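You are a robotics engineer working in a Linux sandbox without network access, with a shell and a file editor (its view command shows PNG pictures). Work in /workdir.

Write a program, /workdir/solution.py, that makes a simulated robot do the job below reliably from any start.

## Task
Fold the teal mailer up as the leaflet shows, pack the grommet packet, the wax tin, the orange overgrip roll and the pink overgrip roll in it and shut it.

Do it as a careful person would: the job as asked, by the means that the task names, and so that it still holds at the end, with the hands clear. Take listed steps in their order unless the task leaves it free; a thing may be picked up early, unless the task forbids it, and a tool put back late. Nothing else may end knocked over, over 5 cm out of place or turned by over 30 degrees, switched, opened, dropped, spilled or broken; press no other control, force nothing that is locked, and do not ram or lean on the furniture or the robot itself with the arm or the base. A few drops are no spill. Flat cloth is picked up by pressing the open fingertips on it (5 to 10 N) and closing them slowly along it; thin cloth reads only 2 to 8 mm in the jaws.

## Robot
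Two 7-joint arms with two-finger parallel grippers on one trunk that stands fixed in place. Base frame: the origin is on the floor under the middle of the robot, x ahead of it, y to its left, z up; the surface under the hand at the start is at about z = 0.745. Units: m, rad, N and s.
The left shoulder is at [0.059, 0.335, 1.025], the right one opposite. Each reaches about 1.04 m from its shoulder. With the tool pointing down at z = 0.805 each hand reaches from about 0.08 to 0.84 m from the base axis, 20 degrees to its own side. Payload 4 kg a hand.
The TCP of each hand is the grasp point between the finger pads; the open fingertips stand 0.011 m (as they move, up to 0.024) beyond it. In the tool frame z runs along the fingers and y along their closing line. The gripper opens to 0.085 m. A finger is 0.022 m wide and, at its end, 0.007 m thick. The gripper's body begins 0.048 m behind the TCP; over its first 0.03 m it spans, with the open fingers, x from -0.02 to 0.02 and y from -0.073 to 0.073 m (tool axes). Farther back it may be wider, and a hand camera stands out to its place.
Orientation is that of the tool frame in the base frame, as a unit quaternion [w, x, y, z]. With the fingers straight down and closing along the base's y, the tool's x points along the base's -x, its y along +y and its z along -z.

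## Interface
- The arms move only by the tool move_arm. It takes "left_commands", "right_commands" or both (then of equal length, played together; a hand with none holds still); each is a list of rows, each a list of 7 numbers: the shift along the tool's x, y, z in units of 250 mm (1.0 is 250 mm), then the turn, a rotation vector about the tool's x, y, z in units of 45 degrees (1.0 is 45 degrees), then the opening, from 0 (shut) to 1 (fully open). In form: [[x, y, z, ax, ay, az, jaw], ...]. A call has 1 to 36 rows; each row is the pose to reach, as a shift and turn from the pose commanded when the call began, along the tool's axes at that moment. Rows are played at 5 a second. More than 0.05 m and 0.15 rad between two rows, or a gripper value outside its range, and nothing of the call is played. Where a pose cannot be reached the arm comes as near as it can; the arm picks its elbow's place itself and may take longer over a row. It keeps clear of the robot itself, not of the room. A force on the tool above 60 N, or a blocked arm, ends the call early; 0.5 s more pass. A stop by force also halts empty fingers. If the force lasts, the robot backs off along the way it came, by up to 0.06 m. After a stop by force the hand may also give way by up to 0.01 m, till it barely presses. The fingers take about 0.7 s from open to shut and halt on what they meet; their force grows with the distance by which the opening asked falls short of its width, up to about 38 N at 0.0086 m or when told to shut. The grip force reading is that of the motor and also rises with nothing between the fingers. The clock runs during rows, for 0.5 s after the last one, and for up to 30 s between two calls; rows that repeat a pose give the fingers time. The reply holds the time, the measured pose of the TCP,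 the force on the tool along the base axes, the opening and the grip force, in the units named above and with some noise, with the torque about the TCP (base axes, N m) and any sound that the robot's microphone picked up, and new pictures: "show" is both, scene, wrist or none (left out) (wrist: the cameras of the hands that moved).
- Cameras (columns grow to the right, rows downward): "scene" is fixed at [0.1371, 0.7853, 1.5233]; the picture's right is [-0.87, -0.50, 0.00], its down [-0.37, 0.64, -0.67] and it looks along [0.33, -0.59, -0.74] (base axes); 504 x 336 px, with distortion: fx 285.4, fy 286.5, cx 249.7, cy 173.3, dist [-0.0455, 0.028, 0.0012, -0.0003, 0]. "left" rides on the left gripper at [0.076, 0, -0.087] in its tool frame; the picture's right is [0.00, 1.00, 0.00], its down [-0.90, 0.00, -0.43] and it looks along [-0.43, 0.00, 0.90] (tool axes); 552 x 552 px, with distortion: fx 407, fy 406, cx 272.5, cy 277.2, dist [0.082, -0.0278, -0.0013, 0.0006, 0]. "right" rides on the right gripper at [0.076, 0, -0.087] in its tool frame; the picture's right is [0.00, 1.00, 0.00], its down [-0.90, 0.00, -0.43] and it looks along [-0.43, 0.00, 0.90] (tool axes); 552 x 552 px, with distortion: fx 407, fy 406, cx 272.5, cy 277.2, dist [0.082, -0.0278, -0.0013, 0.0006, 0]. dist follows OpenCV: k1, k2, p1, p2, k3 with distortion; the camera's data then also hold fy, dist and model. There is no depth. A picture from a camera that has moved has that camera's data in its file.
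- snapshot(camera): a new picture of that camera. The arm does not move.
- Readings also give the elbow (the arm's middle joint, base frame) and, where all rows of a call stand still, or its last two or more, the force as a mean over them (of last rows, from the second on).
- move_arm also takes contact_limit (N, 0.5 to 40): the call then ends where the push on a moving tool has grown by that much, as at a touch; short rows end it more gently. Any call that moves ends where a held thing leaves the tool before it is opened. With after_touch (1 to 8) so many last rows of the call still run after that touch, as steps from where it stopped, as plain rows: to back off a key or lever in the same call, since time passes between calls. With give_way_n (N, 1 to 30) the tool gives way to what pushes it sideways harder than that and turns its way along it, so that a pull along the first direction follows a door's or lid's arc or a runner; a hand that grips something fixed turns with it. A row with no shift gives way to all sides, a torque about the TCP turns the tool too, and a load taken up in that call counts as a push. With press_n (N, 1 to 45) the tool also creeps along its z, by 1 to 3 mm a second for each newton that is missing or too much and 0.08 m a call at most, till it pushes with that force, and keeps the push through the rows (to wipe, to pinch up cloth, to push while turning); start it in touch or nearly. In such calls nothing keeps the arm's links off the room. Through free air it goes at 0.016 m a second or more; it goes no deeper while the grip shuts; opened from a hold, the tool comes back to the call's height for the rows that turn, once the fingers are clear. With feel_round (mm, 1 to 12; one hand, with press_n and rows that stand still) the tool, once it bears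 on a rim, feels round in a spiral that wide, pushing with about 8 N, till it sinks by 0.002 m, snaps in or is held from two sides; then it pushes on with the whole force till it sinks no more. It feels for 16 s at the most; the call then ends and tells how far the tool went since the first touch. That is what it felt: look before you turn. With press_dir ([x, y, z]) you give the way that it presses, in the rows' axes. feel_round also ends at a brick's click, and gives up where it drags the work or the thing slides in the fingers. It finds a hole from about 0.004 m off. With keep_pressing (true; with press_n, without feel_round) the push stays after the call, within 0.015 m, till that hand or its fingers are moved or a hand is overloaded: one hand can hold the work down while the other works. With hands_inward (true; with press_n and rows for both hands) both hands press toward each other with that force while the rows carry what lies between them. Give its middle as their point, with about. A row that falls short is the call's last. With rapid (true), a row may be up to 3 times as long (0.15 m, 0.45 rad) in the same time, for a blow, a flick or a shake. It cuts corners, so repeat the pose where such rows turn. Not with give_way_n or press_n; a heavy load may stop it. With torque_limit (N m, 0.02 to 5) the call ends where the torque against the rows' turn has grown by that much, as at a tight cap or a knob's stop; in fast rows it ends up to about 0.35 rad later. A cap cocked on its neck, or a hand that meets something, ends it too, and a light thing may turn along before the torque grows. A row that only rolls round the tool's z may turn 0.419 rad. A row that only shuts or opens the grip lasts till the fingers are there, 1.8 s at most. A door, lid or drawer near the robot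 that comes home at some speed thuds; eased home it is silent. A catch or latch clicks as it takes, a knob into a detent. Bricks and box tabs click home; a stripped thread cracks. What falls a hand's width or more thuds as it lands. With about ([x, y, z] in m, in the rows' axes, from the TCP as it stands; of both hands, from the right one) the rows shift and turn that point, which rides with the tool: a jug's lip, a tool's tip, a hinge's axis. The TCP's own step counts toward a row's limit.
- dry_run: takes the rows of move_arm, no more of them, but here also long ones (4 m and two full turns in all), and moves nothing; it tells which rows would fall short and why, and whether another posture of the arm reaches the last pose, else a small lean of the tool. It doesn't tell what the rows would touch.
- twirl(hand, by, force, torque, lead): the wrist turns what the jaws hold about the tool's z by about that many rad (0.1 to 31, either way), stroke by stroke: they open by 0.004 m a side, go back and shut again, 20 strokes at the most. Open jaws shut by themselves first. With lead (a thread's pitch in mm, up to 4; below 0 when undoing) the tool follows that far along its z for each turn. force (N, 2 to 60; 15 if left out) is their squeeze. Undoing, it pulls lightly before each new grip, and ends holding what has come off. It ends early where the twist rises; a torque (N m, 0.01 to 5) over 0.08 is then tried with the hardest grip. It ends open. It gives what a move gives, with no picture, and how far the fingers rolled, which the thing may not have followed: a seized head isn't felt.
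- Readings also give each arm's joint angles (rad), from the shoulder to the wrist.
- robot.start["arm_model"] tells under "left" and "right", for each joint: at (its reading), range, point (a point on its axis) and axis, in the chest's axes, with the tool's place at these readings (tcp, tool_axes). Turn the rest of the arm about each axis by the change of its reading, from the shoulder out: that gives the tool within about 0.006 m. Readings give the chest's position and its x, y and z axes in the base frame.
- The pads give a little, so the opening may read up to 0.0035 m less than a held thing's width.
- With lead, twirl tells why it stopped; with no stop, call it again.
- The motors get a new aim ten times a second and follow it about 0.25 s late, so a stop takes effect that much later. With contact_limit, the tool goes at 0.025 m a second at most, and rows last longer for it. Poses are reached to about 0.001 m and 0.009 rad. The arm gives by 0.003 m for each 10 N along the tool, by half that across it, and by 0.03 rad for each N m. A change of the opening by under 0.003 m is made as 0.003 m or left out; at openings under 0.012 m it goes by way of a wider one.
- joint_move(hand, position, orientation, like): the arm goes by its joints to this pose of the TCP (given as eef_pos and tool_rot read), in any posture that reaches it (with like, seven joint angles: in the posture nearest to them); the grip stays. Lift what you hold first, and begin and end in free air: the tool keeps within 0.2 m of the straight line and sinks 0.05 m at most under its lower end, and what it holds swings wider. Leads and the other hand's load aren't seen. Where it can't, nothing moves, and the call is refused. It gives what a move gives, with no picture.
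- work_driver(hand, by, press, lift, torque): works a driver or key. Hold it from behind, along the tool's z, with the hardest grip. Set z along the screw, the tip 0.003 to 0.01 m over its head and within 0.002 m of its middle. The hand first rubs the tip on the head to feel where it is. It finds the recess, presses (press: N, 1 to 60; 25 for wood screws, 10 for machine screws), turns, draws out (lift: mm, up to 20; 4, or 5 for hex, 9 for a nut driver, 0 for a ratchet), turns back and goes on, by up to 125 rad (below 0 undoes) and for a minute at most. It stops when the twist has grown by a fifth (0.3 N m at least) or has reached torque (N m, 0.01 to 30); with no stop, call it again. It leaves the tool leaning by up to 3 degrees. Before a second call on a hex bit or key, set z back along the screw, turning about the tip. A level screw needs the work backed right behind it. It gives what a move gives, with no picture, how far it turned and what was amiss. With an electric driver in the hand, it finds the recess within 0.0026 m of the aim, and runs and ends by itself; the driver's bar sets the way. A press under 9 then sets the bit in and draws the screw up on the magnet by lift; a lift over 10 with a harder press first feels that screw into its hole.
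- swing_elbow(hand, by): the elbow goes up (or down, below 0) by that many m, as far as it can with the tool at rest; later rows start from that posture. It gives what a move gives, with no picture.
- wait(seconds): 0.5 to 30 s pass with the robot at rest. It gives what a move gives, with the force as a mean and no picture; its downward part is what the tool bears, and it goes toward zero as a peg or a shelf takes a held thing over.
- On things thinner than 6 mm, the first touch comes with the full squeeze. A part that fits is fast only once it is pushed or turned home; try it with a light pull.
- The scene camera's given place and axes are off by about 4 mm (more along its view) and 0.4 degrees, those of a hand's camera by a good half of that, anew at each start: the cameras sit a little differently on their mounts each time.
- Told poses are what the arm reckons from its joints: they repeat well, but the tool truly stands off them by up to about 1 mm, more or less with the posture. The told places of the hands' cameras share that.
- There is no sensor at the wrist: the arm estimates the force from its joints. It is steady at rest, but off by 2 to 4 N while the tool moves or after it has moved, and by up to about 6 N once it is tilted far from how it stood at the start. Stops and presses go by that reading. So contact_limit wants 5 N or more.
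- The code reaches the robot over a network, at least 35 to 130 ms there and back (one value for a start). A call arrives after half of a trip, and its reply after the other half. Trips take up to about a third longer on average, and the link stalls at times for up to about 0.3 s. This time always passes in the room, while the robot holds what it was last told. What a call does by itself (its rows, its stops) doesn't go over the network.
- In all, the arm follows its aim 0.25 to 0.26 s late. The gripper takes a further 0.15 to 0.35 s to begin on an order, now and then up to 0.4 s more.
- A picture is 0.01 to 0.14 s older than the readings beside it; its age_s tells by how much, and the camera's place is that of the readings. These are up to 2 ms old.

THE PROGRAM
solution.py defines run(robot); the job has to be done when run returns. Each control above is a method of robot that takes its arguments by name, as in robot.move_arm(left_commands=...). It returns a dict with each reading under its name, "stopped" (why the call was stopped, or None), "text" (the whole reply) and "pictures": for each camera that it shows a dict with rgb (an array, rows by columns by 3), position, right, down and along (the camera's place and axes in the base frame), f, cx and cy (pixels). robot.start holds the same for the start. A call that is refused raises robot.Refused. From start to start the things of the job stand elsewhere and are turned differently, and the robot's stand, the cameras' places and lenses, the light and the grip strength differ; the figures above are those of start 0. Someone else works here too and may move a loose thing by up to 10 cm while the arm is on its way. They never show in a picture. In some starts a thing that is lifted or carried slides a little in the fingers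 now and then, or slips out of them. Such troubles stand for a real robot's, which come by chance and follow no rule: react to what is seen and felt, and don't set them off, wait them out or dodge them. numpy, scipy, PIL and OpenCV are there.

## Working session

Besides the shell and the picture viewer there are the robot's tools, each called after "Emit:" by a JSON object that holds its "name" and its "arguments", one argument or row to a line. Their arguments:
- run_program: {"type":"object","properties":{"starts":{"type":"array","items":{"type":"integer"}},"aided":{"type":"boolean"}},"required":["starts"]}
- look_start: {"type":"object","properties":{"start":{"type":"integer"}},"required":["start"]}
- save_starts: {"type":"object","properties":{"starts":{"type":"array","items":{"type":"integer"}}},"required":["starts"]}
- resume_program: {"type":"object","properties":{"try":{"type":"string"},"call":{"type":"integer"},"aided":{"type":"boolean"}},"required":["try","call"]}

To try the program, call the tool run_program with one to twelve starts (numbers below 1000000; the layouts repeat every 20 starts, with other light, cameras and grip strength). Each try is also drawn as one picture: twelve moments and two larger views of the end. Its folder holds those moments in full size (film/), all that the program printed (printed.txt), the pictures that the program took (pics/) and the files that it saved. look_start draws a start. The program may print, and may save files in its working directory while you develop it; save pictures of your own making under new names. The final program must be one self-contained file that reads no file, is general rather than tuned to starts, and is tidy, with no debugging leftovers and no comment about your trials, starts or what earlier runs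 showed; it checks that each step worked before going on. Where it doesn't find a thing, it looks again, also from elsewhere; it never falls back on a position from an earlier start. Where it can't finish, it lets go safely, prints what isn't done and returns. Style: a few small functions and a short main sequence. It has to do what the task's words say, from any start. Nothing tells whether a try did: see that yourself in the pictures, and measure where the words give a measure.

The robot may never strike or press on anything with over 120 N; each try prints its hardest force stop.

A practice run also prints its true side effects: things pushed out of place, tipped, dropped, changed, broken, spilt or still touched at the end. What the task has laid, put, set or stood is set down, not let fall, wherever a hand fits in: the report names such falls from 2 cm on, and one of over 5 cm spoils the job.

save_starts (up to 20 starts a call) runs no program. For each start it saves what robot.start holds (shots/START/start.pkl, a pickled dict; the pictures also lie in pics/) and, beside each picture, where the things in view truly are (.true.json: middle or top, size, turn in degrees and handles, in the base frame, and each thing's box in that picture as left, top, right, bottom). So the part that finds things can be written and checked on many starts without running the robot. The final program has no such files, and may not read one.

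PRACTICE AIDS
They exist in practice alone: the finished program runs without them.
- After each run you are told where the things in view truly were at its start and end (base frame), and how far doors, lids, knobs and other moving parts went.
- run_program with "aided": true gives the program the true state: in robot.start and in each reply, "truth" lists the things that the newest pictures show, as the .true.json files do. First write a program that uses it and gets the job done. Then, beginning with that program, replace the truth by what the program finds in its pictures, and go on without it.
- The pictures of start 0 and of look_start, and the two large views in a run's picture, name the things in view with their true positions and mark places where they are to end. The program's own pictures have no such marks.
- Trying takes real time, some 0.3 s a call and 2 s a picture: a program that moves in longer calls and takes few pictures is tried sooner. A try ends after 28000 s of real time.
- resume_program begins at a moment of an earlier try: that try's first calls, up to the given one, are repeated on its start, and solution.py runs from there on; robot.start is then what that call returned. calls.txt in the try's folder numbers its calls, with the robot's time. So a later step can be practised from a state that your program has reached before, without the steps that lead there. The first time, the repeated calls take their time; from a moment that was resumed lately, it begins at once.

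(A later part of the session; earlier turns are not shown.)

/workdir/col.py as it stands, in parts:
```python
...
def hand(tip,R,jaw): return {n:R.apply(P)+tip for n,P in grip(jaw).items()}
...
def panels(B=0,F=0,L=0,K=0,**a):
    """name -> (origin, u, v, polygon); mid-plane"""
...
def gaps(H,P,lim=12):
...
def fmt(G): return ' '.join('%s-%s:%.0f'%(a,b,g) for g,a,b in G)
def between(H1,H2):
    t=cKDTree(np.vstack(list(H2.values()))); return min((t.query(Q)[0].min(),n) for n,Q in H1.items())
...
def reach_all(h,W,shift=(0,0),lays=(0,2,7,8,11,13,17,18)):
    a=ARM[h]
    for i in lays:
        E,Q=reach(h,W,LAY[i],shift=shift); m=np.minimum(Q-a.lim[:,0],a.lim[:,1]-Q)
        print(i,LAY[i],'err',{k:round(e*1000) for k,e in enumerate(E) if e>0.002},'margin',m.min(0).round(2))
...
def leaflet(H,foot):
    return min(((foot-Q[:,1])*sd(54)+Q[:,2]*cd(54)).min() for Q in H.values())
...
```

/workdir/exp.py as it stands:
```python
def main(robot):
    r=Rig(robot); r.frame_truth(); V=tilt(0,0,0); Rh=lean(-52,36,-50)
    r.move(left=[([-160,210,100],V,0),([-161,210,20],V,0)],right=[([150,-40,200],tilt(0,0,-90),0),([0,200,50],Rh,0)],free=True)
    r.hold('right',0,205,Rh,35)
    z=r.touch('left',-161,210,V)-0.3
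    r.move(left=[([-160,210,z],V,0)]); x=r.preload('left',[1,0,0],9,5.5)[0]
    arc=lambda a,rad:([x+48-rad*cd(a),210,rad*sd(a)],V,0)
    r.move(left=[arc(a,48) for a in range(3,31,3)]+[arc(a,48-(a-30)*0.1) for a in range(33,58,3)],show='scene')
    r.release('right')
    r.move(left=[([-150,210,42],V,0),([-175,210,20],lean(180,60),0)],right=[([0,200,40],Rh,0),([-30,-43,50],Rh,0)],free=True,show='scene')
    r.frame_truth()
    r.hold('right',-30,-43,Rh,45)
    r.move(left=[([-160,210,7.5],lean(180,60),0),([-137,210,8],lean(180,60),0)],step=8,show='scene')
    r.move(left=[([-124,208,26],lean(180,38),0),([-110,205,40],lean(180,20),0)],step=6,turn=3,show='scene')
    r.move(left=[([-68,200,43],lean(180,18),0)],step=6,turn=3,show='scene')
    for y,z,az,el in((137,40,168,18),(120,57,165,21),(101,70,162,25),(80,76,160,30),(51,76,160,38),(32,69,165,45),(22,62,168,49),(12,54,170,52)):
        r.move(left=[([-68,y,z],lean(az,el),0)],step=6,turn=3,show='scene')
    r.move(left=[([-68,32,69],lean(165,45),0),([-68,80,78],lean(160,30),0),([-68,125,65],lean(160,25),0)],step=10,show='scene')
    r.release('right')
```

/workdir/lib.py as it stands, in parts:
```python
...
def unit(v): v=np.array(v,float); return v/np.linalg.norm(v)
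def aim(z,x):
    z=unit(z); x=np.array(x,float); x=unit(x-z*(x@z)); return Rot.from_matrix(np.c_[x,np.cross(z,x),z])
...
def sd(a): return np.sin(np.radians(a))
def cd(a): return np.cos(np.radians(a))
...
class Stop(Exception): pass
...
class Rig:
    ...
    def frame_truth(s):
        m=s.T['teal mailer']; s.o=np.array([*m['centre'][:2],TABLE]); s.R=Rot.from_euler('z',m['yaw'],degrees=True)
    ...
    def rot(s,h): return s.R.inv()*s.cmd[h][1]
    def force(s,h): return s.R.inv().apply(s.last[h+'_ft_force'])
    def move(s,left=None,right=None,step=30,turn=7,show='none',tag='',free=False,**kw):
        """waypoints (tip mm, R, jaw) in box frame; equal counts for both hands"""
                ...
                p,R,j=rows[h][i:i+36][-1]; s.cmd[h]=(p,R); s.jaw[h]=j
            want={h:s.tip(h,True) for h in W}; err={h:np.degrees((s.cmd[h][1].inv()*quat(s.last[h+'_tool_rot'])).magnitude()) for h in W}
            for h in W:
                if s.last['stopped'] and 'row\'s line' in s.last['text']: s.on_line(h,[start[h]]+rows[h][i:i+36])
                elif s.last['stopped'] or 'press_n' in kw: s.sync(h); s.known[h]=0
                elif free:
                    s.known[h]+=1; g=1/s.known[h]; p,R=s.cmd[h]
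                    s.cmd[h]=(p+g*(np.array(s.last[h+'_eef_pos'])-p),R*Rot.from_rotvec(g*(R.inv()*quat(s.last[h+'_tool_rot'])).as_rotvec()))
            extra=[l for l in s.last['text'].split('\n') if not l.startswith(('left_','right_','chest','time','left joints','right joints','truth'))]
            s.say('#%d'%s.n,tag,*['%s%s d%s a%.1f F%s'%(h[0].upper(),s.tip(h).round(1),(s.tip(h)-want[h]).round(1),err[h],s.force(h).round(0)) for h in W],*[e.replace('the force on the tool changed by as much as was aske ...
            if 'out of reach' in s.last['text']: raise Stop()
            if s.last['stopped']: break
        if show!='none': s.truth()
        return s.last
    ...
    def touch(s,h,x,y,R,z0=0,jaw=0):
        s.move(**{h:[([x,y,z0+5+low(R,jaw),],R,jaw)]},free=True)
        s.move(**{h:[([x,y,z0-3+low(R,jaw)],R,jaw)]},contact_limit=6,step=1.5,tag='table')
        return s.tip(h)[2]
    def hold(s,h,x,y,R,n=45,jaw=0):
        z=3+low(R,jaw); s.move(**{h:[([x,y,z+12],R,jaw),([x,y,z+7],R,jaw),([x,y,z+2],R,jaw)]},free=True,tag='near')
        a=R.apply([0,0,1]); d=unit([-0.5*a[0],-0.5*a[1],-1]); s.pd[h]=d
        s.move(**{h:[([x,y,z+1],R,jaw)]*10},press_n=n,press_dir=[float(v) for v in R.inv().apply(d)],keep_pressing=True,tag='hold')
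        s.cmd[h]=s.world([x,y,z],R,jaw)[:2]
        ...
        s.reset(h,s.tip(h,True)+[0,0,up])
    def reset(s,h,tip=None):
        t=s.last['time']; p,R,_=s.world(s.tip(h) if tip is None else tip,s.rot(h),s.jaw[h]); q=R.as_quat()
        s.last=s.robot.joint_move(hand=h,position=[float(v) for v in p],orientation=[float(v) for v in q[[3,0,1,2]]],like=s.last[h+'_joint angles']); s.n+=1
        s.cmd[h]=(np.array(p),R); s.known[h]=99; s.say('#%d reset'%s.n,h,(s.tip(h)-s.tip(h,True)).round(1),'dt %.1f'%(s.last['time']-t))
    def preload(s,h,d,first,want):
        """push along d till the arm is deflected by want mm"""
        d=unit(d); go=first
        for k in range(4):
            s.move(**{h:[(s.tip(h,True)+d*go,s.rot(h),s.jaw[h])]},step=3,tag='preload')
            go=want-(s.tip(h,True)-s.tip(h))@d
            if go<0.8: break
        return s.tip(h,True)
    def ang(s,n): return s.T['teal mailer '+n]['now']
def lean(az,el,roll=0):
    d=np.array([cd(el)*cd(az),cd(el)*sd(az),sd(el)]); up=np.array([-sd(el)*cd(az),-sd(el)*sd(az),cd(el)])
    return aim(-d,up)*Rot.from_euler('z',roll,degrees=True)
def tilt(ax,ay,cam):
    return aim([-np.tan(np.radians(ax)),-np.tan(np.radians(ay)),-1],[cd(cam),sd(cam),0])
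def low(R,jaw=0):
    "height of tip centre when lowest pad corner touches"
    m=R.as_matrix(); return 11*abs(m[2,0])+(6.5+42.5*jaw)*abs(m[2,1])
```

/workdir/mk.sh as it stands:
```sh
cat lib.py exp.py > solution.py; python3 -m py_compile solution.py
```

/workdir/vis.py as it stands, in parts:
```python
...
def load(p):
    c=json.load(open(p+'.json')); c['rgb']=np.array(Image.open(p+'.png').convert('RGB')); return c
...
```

```bash
cd /workdir; d=$(ls -d runs/*|tail -1); cat $d/log.txt
```

```text
   TRUE ([0.457, 0.202, 0.746], -92.0, 0) 
#1  L[-160.9  209.9   19.8] d[ 0.1 -0.1 -0.2] a0.3 F[-0. -1.  0.] R[ -0.5 199.7  50.6] d[-0.5 -0.3  0.6] a0.2 F[-3. -2. -2.] 
#2 near R[  0.6 205.3  14.4] d[ 0.6  0.3 -0.4] a0.3 F[-4. -2. -1.] 
#3 hold R[  0.9 205.   12.3] d[ 0.9 -0.  -1.4] a4.5 F[-1. -3.  2.] stops so far: 1 stopped in row 10 (right hand): the arm was blocked (hand on something outside); the commanded pose is now the measured one 
#4  L[-160.5  210.1    5.6] d[0.5 0.1 0.6] a0.3 F[-1. -1. -0.] stops so far: 1 
#5 table L[-160.7  210.3   -0.2] d[0.3 0.3 2.8] a0.3 F[-1. -3.  5.] stops so far: 1 
#6  L[-159.2  209.7   -0.1] d[ 0.8 -0.3  0.4] a0.3 F[-2. -1.  1.] stops so far: 1 
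#7 preload L[-153.7  209.9   -0. ] d[-2.7 -0.1  0.5] a0.4 F[-4. -1. -1.] stops so far: 1 
#8 preload L[-151.3  210.5    0.2] d[-3.1  0.5  0.7] a0.3 F[-4. -1. -1.] stops so far: 1 
#9 preload L[-149.4  210.6    0.1] d[-3.6  0.6  0.6] a0.3 F[-4. -0. -1.] stops so far: 1 
#10 preload L[-147.2  210.3    0.1] d[-3.3  0.3  0.6] a0.3 F[-5. -0. -1.] stops so far: 1 
#11  L[-120.1  210.1   37.8] d[ 0.5  0.1 -0.2] a0.3 F[-2.  1. -0.] stops so far: 1 
   TRUE ([0.457, 0.194, 0.746], -93.0, 0) 
#12 reset right [-0.1  0.1 -0.3] dt 1.2
#13  L[-174.9  210.2   21. ] d[0.1 0.2 1. ] a0.3 F[-0. -2. -3.] R[-29.5 -43.2  49.7] d[ 0.5 -0.2 -0.3] a0.2 F[-3. -2. -1.] stops so far: 1 
   TRUE ([0.457, 0.194, 0.747], -93.0, 0) 
#14 near R[-30.2 -43.1  14.9] d[-0.2 -0.1  0.1] a0.3 F[-2. -2. -2.] stops so far: 1 
#15 hold R[-29.4 -43.5  12.3] d[ 0.6 -0.5 -1.4] a4.9 F[-2. -2.  1.] stops so far: 2 stopped in row 10 (right hand): the arm was blocked (hand on something outside); the commanded pose is now the measured one 
#16  L[-136.8  210.4    8.4] d[0.2 0.4 0.4] a0.3 F[-1. -3. -1.] stops so far: 2 
   TRUE ([0.457, 0.194, 0.746], -93.0, 0) 
#17  L[-110.9  205.2   40.3] d[-0.9  0.2  0.3] a0.3 F[-1. -3. -4.] stops so far: 2 
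   TRUE ([0.457, 0.194, 0.746], -93.0, 0) 
#18  L[-68.1 200.   43.1] d[-0.1 -0.   0.1] a0.4 F[-0. -2. -5.] stops so far: 2 
   TRUE ([0.457, 0.194, 0.746], -93.0, 0) 
#19  L[-68.2 137.1  40.4] d[-0.2  0.1  0.4] a0.5 F[ 1. -1. -6.] stops so far: 2 
   TRUE ([0.457, 0.194, 0.746], -93.0, 0) 
#20  L[-68.7 119.8  56.5] d[-0.7 -0.2 -0.5] a0.1 F[-1. -3. -5.] stops so far: 2 
   TRUE ([0.457, 0.194, 0.746], -93.0, 0) 
#21  L[-68.7 101.3  69.7] d[-0.7  0.3 -0.3] a0.3 F[ 0. -1. -4.] stops so far: 2 
   TRUE ([0.457, 0.194, 0.746], -93.0, 0) 
#22  L[-69.5  79.6  76.2] d[-1.5 -0.4  0.2] a0.4 F[ 0. -2. -2.] stops so far: 2 
   TRUE ([0.457, 0.194, 0.746], -93.0, 0) 
#23  L[-69.1  50.9  75.7] d[-1.1 -0.1 -0.3] a0.4 F[-1. -2. -4.] stops so far: 2 
   TRUE ([0.457, 0.194, 0.746], -93.0, 0) 
#24  L[-69.   31.3  68.2] d[-1.  -0.7 -0.8] a0.3 F[ 1. -2. -3.] stops so far: 2 
   TRUE ([0.457, 0.194, 0.746], -93.0, 0) 
#25  L[-69.6  22.3  62. ] d[-1.6  0.3 -0. ] a0.5 F[ 1. -2. -3.] stops so far: 2 
   TRUE ([0.457, 0.194, 0.746], -93.0, 0) 
#26  L[-68.8  12.3  54.1] d[-0.8  0.3  0.1] a0.5 F[-1. -1. -3.] stops so far: 2 
   TRUE ([0.457, 0.194, 0.746], -93.0, 0) 
#27  L[-67.6 125.2  65.4] d[0.4 0.2 0.4] a0.3 F[ 0. -5. -4.] stops so far: 2 
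   TRUE ([0.457, 0.194, 0.746], -93.0, 0) 
#28 reset right [0.1 0.3 0.2] dt 1.4
```

```bash
cd /workdir
python3 - <<'E'
s=open('lib.py').read()
a=s.index("    def hold(s"); b=s.index("    def reset(s")
s=s[:a]+'''    def hold(s,h,x,y,R,n=42,jaw=0,slant=0.25,z0=3):
        z=z0+low(R,jaw); p=np.array([x,y,z]); s.move(**{h:[([x,y,z+12],R,jaw),([x,y,z+7],R,jaw),([x,y,z+2],R,jaw)]},free=True,tag='near')
        f0=s.force(h)[2]; a=R.apply([0,0,1]); d=unit([-slant*a[0],-slant*a[1],-1]); s.pd[h]=p; go=9
        for k in range(3):
            s.move(**{h:[(p+d*go,R,jaw)]*2},step=3,tag='hold %.0f'%go); f=s.force(h)[2]-f0
            if f>0.88*n or go>=34: break
            go=min(34,go*min(2.5,n/max(f,1)))
    def release(s,h,up=20):
        p=s.pd[h]; s.move(**{h:[(p,s.rot(h),s.jaw[h]),(p+[0,0,up],s.rot(h),s.jaw[h])]},step=8,tag='release')
'''+s[b:]
s=s.replace("'right joints','truth'))","'right joints','truth','stops so far'))").replace("            if s.last['stopped']: break\n","            if s.last['stopped'] and 'row\\'s line' not in s.last['text']: raise Stop()\n            if s.last['stopped']: break\n")
open('lib.py','w').write(s)
s=open('exp.py').read()
s=s.replace("    r.release('right')\n    r.move(left=[([-150","    if r.ang('left lid wing')<30: raise Stop()\n    r.release('right')\n    r.move(left=[([-150")
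open('exp.py','w').write(s)
E
sh mk.sh
cat > lg <<'E'
#!/bin/sh
d=$(ls -d /workdir/runs/*|tail -1); cat ${2:-$d}/log.txt | sed -e 's/\([0-9]\)\. /\1 /g; s/\.\]/]/g; s/  */ /g; s/\[ /[/g; s/ \]/]/g; s/, 0\.74[67]\]//; s/TRUE //' | awk '/^#/{printf "\n%s",$0;next}{printf " %s",$0}' | grep -v -e ' near ' -e ' table ' | tail -${1:-40}; echo
E
chmod +x lg
```

```text
(no output)
```

Emit:
{"name": "run_program", "arguments": {
  "starts": [11],
  "aided": true
}}

```text
start 11: the program ran to its end; ended at 62 s after 30 calls; force stops 0; side effects: none; picture: runs/022_start11/film.png
truly, at the start (base frame, m): teal mailer middle [0.457, 0.202, 0.746], turned -92.0 degrees; grommet packet middle [0.446, -0.135, 0.765], turned 1.0 degrees; teal mailer inside top [0.461, 0.201, 0.748], turned -92.0 degrees; wax tin middle [0.529, -0.139, 0.764], turned -3.0 degrees; orange overgrip roll middle [0.441, -0.235, 0.767], turned -3.0 degrees; pink overgrip roll middle [0.525, -0.239, 0.767], turned 17.0 degrees; order board middle [0.485, -0.185, 0.749], turned -3.0 degrees; teal mailer back wall middle [0.555, 0.197, 0.746], turned to -0.0 degrees (shut 90.0, open 0.0); teal mailer left outer wall middle [0.462, 0.336, 0.746], turned to 0.0 degrees (shut 90.0, open 0.0); teal mailer left back ear middle [0.559, 0.327, 0.746], turned to 0.0 degrees (shut 90.0, open 0.0); teal mailer front wall middle [0.359, 0.206, 0.746], turned to 0.0 degrees (shut 90.0, open 0.0); teal mailer left wall top middle [0.464, 0.371, 0.746], turned to 0.0 degrees (shut 90.0, open 0.0); teal mailer lid middle [0.651, 0.193, 0.746], turned to 0.0 degrees (shut 90.0, open 0.0); teal mailer left front ear middle [0.365, 0.335, 0.746], turned to -0.0 degrees (shut 90.0, open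 0.0); teal mailer right outer wall middle [0.451, 0.067, 0.746], turned to 0.0 degrees (shut 90.0, open 0.0); teal mailer right back ear middle [0.548, 0.068, 0.746], turned to 0.0 degrees (shut 90.0, open 0.0)
truly, at the end (base frame, m): teal mailer middle [0.457, 0.2, 0.747], turned -94.0 degrees; grommet packet middle [0.446, -0.135, 0.765], turned 1.0 degrees; teal mailer inside top [0.461, 0.2, 0.748], turned -94.0 degrees; wax tin middle [0.529, -0.139, 0.764], turned -3.0 degrees; orange overgrip roll middle [0.441, -0.235, 0.767], turned -3.0 degrees; pink overgrip roll middle [0.525, -0.239, 0.767], turned 17.0 degrees; teal mailer front wall middle [0.36, 0.207, 0.747], turned to 0.1 degrees (shut 90.0, open 0.0); teal mailer left lid wing middle [0.66, 0.287, 0.768], turned to 67.8 degrees (shut 90.0, open 0.0); teal mailer left back ear middle [0.562, 0.323, 0.747], turned to 0.1 degrees (shut 90.0, open 0.0); teal mailer back wall middle [0.555, 0.193, 0.746], turned to -0.0 degrees (shut 90.0, open 0.0); teal mailer left front ear middle [0.369, 0.336, 0.747], turned to 0.0 degrees (shut 90.0, open 0.0); teal mailer lid middle [0.651, 0.187, 0.746], turned to 0.0 degrees (shut 90.0, open 0.0); teal mailer left outer wall middle [0.466, 0.335, 0.747], turned to 0.0 degrees (shut 90.0, open 0.0); teal mailer right front ear middle [0.352, 0.077, 0.747], turned to 0.0 degrees (shut 90.0, open 0.0); teal mailer right outer wall middle [0.448, 0.065, 0.747], turned to 0.0 degrees (shut 90.0, open 0.0); teal mailer left wall top middle [0.469, 0.369, 0.747], turned to -0.0 degrees (shut 90.0, open 0.0)
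truly, parts that move: teal mailer back wall turns from 90 (shut) to 0 (open) degrees: -0 at the start, -0.1 to 6.7 on the way, -0 at the end; teal mailer left outer wall turns from 90 (shut) to 0 (open) degrees: 0 at the start, 0 to 0 on the way, 0 at the end; teal mailer left back ear turns from 90 (shut) to 0 (open) degrees: 0 at the start, 0 to 0.1 on the way, 0.1 at the end; teal mailer front wall turns from 90 (shut) to 0 (open) degrees: 0 at the start, 0 to 0.1 on the way, 0.1 at the end; teal mailer left wall top turns from 90 (shut) to 0 (open) degrees: 0 at the start, 0 to 0 on the way, -0 at the end; teal mailer lid turns from 90 (shut) to 0 (open) degrees: 0 at the start, 0 to 2.9 on the way, 0 at the end; teal mailer left front ear turns from 90 (shut) to 0 (open) degrees: -0 at the start, -0 to -0 on the way, 0 at the end; teal mailer right outer wall turns from 90 (shut) to 0 (open) degrees: 0 at the start, 0 to 0 on the way, 0 at the end
```

```bash
cd /workdir; ./lg
```

```text
  ([0.457, 0.202, -92.0, 0) 
#1 L[-160.9 209.9 19.8] d[0.1 -0.1 -0.2] a0.3 F[-0 -1 0] R[-0.5 199.7 50.6] d[-0.5 -0.3 0.6] a0.2 F[-3 -2 -2] 
#3 hold 9 R[0.9 205.2 11.2] d[-0.2 1.6 7.2] a0.6 F[-1 -3 6] 
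#4 hold 22 R[0.8 205.1 10.6] d[-2 3.6 19.9] a1.6 F[3 -7 20] 
#5 hold 34 R[0.9 205 10.6] d[-3.3 5.3 31.2] a2.4 F[7 -10 31] 
#6 L[-160.5 209.9 5.9] d[0.5 -0.1 0.9] a0.3 F[-0 -0 -0] 
#8 L[-160.4 210.3 -0] d[-0.4 0.3 0.4] a0.4 F[-0 -1 1] 
#9 preload L[-154.6 209.4 -0.1] d[-3.6 -0.6 0.3] a0.5 F[-5 -1 0] 
#10 preload L[-154.6 209.4 -0.1] d[-5.5 -0.6 0.3] a0.8 F[-7 -1 0] 
#11 L[-134.6 209.4 42.6] d[-8.8 -0.6 4.6] a0.9 F[-10 -4 7]   ([0.457, 0.202, -92.0, 0) lW=52.1
#12 release R[0.6 205.1 32.6] d[0.6 0.1 -0.1] a0.2 F[-1 -1 -2] 
#13 L[-174.6 209.3 19.1] d[0.4 -0.7 -0.9] a0.1 F[1 -5 -1] R[-29.6 -42.6 50.4] d[0.4 0.4 0.4] a0.2 F[-3 -2 -2]   ([0.457, 0.199, -94.0, 0) lW=23.2
#15 hold 9 R[-30 -43.2 10.4] d[-1.1 1.2 6.5] a0.6 F[-1 -1 7] 
#16 hold 22 R[-30.2 -42.9 10.4] d[-2.9 3.7 19.7] a1.7 F[5 -3 26] 
#17 hold 34 R[-30.2 -42.9 10.5] d[-4.3 5.5 31] a2.8 F[9 -5 43] 
#18 L[-137.2 209.6 8.4] d[-0.2 -0.4 0.4] a0.2 F[-1 -3 -1]   ([0.457, 0.2, -94.0, 0) lW=34.6
#19 L[-112 204.9 40] d[-2 -0.1 0] a0.5 F[-2 -2 -6]   ([0.457, 0.2, -94.0, 0) B=6.7 L=2.9 lW=63.2
#20 L[-68.9 200.1 43.7] d[-0.9 0.1 0.7] a0.4 F[-4 -3 -2]   ([0.457, 0.2, -94.0, 0) lW=124.6
#21 L[-68.3 137.5 40] d[-0.3 0.5 -0] a0.3 F[-1 -3 -4]   ([0.457, 0.2, -94.0, 0) lW=73.7
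#22 L[-67.8 120.4 56.9] d[0.2 0.4 -0.1] a0.0 F[-0 -2 -5]   ([0.457, 0.2, -94.0, 0) lW=67.8
#23 L[-68.4 101.7 69.8] d[-0.4 0.7 -0.2] a0.3 F[-1 -3 -4]   ([0.457, 0.2, -94.0, 0) lW=67.8
#24 L[-67.7 80 75.9] d[0.3 -0 -0.1] a0.3 F[-1 -2 -4]   ([0.457, 0.2, -94.0, 0) lW=67.8
#25 L[-67.5 51 76.2] d[0.5 0 0.2] a0.1 F[-0 -3 -3]   ([0.457, 0.2, -94.0, 0) lW=67.8
#26 L[-68.3 32.6 69] d[-0.3 0.6 0] a0.1 F[1 -4 -3]   ([0.457, 0.2, -94.0, 0) lW=67.8
#27 L[-68.2 22.6 62.3] d[-0.2 0.6 0.3] a0.2 F[0 -2 -4]   ([0.457, 0.2, -94.0, 0) lW=67.8
#28 L[-67.9 12.7 53.8] d[0.1 0.7 -0.2] a0.3 F[-1 -1 -3]   ([0.457, 0.2, -94.0, 0) lW=67.8
#29 L[-67.9 125.3 64.3] d[0.1 0.3 -0.7] a0.2 F[-2 -4 -5]   ([0.457, 0.2, -94.0, 0) lW=67.8
#30 release R[-30.1 -43.2 33.5] d[-0.1 -0.2 0.8] a0.3 F[-3 -1 -1] 
```

```bash
cd /workdir
cat > exp.py <<'E'
def main(robot):
    r=Rig(robot); r.frame_truth(); V=tilt(0,0,0); Rh=lean(-52,36,-50)
    r.move(left=[([-160,210,100],V,0),([-161,210,20],V,0)],right=[([150,-40,200],tilt(0,0,-90),0),([0,200,50],Rh,0)],free=True)
    r.hold('right',0,205,Rh,35)
    z=r.touch('left',-161,210,V)-0.3
    r.move(left=[([-160,210,z],V,0)]); x=r.preload('left',[1,0,0],9,5.5)[0]
    arc=lambda a,rad,dz=0:([x+48-rad*cd(a),210,rad*sd(a)-dz],V,0)
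    r.move(left=[arc(a,48) for a in range(3,46,3)],show='scene')
    r.move(left=[arc(45,54),arc(25,62,8),arc(15,62,10)],step=8,show='scene')
    r.move(left=[arc(a,52,10) for a in range(18,69,5)],show='scene')
    if r.ang('left lid wing')<30: raise Stop()
    r.move(left=[([-150,210,42],V,0),([-175,210,20],lean(180,40),0)],free=True)
    r.release('right')
    r.move(right=[([-30,-43,50],Rh,0)],free=True,show='scene')
    r.frame_truth()
    r.hold('right',-30,-43,Rh,45)
    r.move(left=[([-160,210,11],lean(180,35),0),([-140,210,11],lean(180,35),0),([-128,210,12],lean(180,25),0),([-100,210,12],lean(180,25),0)],step=8,show='scene')
    r.move(left=[([-70,210,12],lean(180,25),0)],step=6,turn=3,show='scene')
    r.move(left=[([-68,195,36],lean(178,18),0)],step=6,turn=3,show='scene')
    if r.ang('back wall')<8: raise Stop()
    for y,z,az,el in((137,40,168,18),(120,57,165,21),(101,70,162,25),(80,76,160,30),(51,76,160,38),(32,69,165,45),(22,62,168,49),(12,54,170,52)):
        r.move(left=[([-68,y,z],lean(az,el),0)],step=6,turn=3,show='scene')
    r.move(left=[([-68,32,69],lean(165,45),0),([-68,80,78],lean(160,30),0),([-68,125,65],lean(160,25),0)],step=10,show='scene')
    r.release('right')
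E
sh mk.sh
```

```text
(no output)
```

Emit:
{"name": "run_program", "arguments": {
  "starts": [11],
  "aided": true
}}

```text
start 11: the program ran to its end; ended at 47 s after 23 calls; force stops 0; side effects: ml box is still touched; ml box left dust is still touched; picture: runs/023_start11/film.png
truly, at the start (base frame, m): teal mailer middle [0.457, 0.202, 0.746], turned -92.0 degrees; grommet packet middle [0.446, -0.135, 0.765], turned 1.0 degrees; teal mailer inside top [0.461, 0.201, 0.748], turned -92.0 degrees; wax tin middle [0.529, -0.139, 0.764], turned -3.0 degrees; orange overgrip roll middle [0.441, -0.235, 0.767], turned -3.0 degrees; pink overgrip roll middle [0.525, -0.239, 0.767], turned 17.0 degrees; order board middle [0.485, -0.185, 0.749], turned -3.0 degrees; teal mailer back wall middle [0.555, 0.197, 0.746], turned to -0.0 degrees (shut 90.0, open 0.0); teal mailer left outer wall middle [0.462, 0.336, 0.746], turned to 0.0 degrees (shut 90.0, open 0.0); teal mailer left back ear middle [0.559, 0.327, 0.746], turned to 0.0 degrees (shut 90.0, open 0.0); teal mailer front wall middle [0.359, 0.206, 0.746], turned to 0.0 degrees (shut 90.0, open 0.0); teal mailer left wall top middle [0.464, 0.371, 0.746], turned to 0.0 degrees (shut 90.0, open 0.0); teal mailer lid middle [0.651, 0.193, 0.746], turned to 0.0 degrees (shut 90.0, open 0.0); teal mailer left front ear middle [0.365, 0.335, 0.746], turned to -0.0 degrees (shut 90.0, open 0.0); teal mailer right outer wall middle [0.451, 0.067, 0.746], turned to 0.0 degrees (shut 90.0, open 0.0); teal mailer right back ear middle [0.548, 0.068, 0.746], turned to 0.0 degrees (shut 90.0, open 0.0)
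truly, at the end (base frame, m): teal mailer middle [0.455, 0.2, 0.746], turned -95.0 degrees; grommet packet middle [0.446, -0.135, 0.765], turned 1.0 degrees; teal mailer inside top [0.459, 0.2, 0.748], turned -95.0 degrees; wax tin middle [0.529, -0.139, 0.764], turned -3.0 degrees; orange overgrip roll middle [0.441, -0.235, 0.767], turned -3.0 degrees; pink overgrip roll middle [0.525, -0.239, 0.767], turned 17.0 degrees; teal mailer left lid wing middle [0.656, 0.267, 0.772], turned to 111.1 degrees (shut 90.0, open 0.0); teal mailer front wall middle [0.357, 0.208, 0.746], turned to 0.1 degrees (shut 90.0, open 0.0); teal mailer left back ear middle [0.562, 0.321, 0.747], turned to 0.1 degrees (shut 90.0, open 0.0); teal mailer lid middle [0.648, 0.184, 0.75], turned to 0.6 degrees (shut 90.0, open 0.0); teal mailer left front ear middle [0.369, 0.338, 0.747], turned to 0.0 degrees (shut 90.0, open 0.0); teal mailer left outer wall middle [0.466, 0.334, 0.746], turned to 0.0 degrees (shut 90.0, open 0.0); teal mailer tuck flap middle [0.741, 0.176, 0.753], turned to 0.2 degrees (shut 90.0, open 0.0); teal mailer back wall middle [0.553, 0.192, 0.747], turned to 1.3 degrees (shut 90.0, open 0.0); teal mailer right front ear middle [0.347, 0.079, 0.747], turned to 0.0 degrees (shut 90.0, open 0.0); teal mailer right outer wall middle [0.443, 0.065, 0.747], turned to 0.8 degrees (shut 90.0, open 0.0)
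truly, parts that move: teal mailer back wall turns from 90 (shut) to 0 (open) degrees: -0 at the start, -0 to 1.3 on the way, 1.3 at the end; teal mailer left outer wall turns from 90 (shut) to 0 (open) degrees: 0 at the start, 0 to 0 on the way, 0 at the end; teal mailer left back ear turns from 90 (shut) to 0 (open) degrees: 0 at the start, 0 to 0.1 on the way, 0.1 at the end; teal mailer front wall turns from 90 (shut) to 0 (open) degrees: 0 at the start, 0 to 0.1 on the way, 0.1 at the end; teal mailer left wall top turns from 90 (shut) to 0 (open) degrees: 0 at the start, 0 to 0 on the way, -0 at the end; teal mailer lid turns from 90 (shut) to 0 (open) degrees: 0 at the start, 0 to 0.6 on the way, 0.6 at the end; teal mailer left front ear turns from 90 (shut) to 0 (open) degrees: -0 at the start, -0 to -0 on the way, 0 at the end; teal mailer right outer wall turns from 90 (shut) to 0 (open) degrees: 0 at the start, 0 to 0.8 on the way, 0.8 at the end
STOP
```

```bash
cd /workdir; ./lg 23
```

```text
  ([0.457, 0.202, -92.0, 0) 
#1 L[-160.5 209.9 20.2] d[0.5 -0.1 0.2] a0.3 F[-0 -1 1] R[0.6 200.5 49.7] d[0.6 0.5 -0.3] a0.3 F[-2 -1 -2] 
#3 hold 9 R[0.3 204.7 10.9] d[-0.8 1.2 7] a0.5 F[-1 -3 5] 
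#4 hold 22 R[0.3 204.8 10.3] d[-2.4 3.3 19.6] a1.5 F[3 -7 19] 
#5 hold 34 R[0.3 204.7 10.3] d[-3.8 5 30.9] a2.4 F[6 -10 30] 
#6 L[-160.7 210.7 5.5] d[0.3 0.7 0.5] a0.3 F[-0 -1 0] 
#8 L[-160.8 210 -0.2] d[-0.8 -0 0.3] a0.3 F[0 -0 1] 
#9 preload L[-154.5 210.5 -0] d[-3.5 0.5 0.5] a0.4 F[-4 0 0] 
#10 preload L[-154.4 210.5 -0] d[-5.5 0.5 0.5] a0.5 F[-5 -0 0] 
#11 L[-141.7 210.1 35.7] d[-6.8 0.1 1.7] a0.6 F[-9 -1 2]   ([0.457, 0.202, -92.0, 0) lW=41.0
#12 L[-161 209.8 6.3] d[-0.1 -0.2 0.2] a0.2 F[0 -2 -0]   ([0.457, 0.202, -92.0, 0) lW=15.8
#13 L[-121 210.3 39.4] d[-0.6 0.3 1.1] a0.2 F[-2 0 1]   ([0.457, 0.202, -92.0, 0) lW=69.6
#14 L[-175.4 209.7 20] d[-0.4 -0.3 -0] a0.2 F[1 -2 -3] 
#15 release R[-0.1 205 32.7] d[-0.1 -0 -0] a0.2 F[-1 -1 -1] 
#16 R[-30.7 -43.2 49.4] d[-0.7 -0.2 -0.6] a0.2 F[-2 -1 -1]   ([0.457, 0.202, -92.0, 0) lW=32.0
#18 hold 9 R[-29.9 -43.3 10.6] d[-1 1.1 6.7] a0.6 F[0 -3 8] 
#19 hold 22 R[-29.8 -43.2 10.1] d[-2.5 3.4 19.4] a1.9 F[5 -4 26] 
#20 hold 34 R[-29.7 -43.2 10.2] d[-3.9 5.1 30.7] a2.9 F[8 -6 41] 
#21 L[-103 210.5 12.4] d[-3 0.5 0.4] a0.2 F[-7 -2 -3]   ([0.457, 0.202, -92.0, 0) B=1.2 lW=66.5
#22 L[-75.2 211.7 13.1] d[-5.2 1.7 1.1] a0.6 F[-8 -1 -3]   ([0.455, 0.2, -95.0, 0) lW=115.4 rO=0.8
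#23 L[-69.6 196.7 36.9] d[-1.6 1.7 0.9] a0.5 F[-4 -2 -4]   ([0.455, 0.2, -95.0, 0) B=1.3 L=0.6 lW=111.1 rO=0.8
```

```bash
cd /workdir
cat >> lib.py <<'E'
def wing_pose(B,L,W,v,u,side=-1,cam=1):
    "fingertip on the wing's plane, v along the lid, u out from the hinge"
    e=np.array([side,0,0.]); d=lambda t:np.array([0,cd(t),sd(t)]); n=np.array([0,-sd(B+L),cd(B+L)]); w=e*cd(W)+n*sd(W)
    return np.array([0,66.5,1.5])+63*d(B)+v*d(B+L)+92.4*e+u*w, aim(-w,cam*d(B+L))
E
cat > /tmp/c.py <<'E'
import sys; sys.path.insert(0,'/workdir')
from col import *
from lib import wing_pose
Rh=lean(-55,36,-50); hold=hand(np.array([-45,-43,3+low(Rh)-2]),Rh,0)
W=[([-100,100,250],tilt(0,0,0),0),([-160,210,1],tilt(0,0,0),0)]
for B,w in ((0,50),(20,48),(45,42),(70,32),(90,22),(115,0),(140,-22)):
    p,R=wing_pose(B,0,w,45,23); H=hand(p,R,0.03); W.append((p,R,0))
    print(B,p.round(),fmt(gaps(H,panels(B=B,L=0,lW=w),10)),'| leaf %.0f'%leaflet(H,290),'hold %.0f'%between(H,hold)[0])
reach_all('left',W)
E
python3 /tmp/c.py
```

```text
0 [-107.  174.   19.] pad-lW:-8 back-lW:6 link-lW:8 | leaf 67 hold 209
20 [-108.  162.   54.] pad-lW:-8 back-lW:6 link-lW:8 | leaf 125 hold 192
45 [-109.  132.   89.] pad-lW:-8 back-lW:6 link-lW:8 | leaf 172 hold 168
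70 [-112.   92.  107.] pad-lW:-8 back-lW:6 link-lW:8 | leaf 211 hold 133
90 [-114.   58.  110.] pad-lW:-8 back-lW:6 link-lW:8 | leaf 222 hold 126
115 [-115.   21.   99.] pad-lW:-8 back-lW:6 link-lW:8 | leaf 220 hold 107
140 [-114.  -11.   78.] pad-lW:-8 back-lW:6 link-lW:8 | leaf 229 hold 85
0 (0.356, 0.292, -71.0) err {} margin [1.14 0.49 1.72 0.3  1.98 0.68 0.5 ]
2 (0.363, 0.178, -99.0) err {} margin [1.72 0.5  1.69 0.5  2.24 0.56 0.46]
7 (0.459, 0.258, -84.0) err {} margin [1.62 0.52 1.7  0.65 2.17 0.54 0.42]
8 (0.361, 0.313, -85.0) err {} margin [1.46 0.51 1.7  0.58 2.2  0.4  0.4 ]
11 (0.457, 0.202, -92.0) err {} margin [1.77 0.52 1.7  0.68 2.24 0.53 0.42]
13 (0.365, 0.25, -101.0) err {} margin [1.75 0.51 1.69 0.68 2.31 0.33 0.36]
17 (0.366, 0.119, -108.0) err {} margin [1.93 0.5  1.68 0.58 2.33 0.54 0.45]
18 (0.457, 0.237, -79.0) err {} margin [1.52 0.5  1.71 0.5  2.04 0.71 0.48]
```

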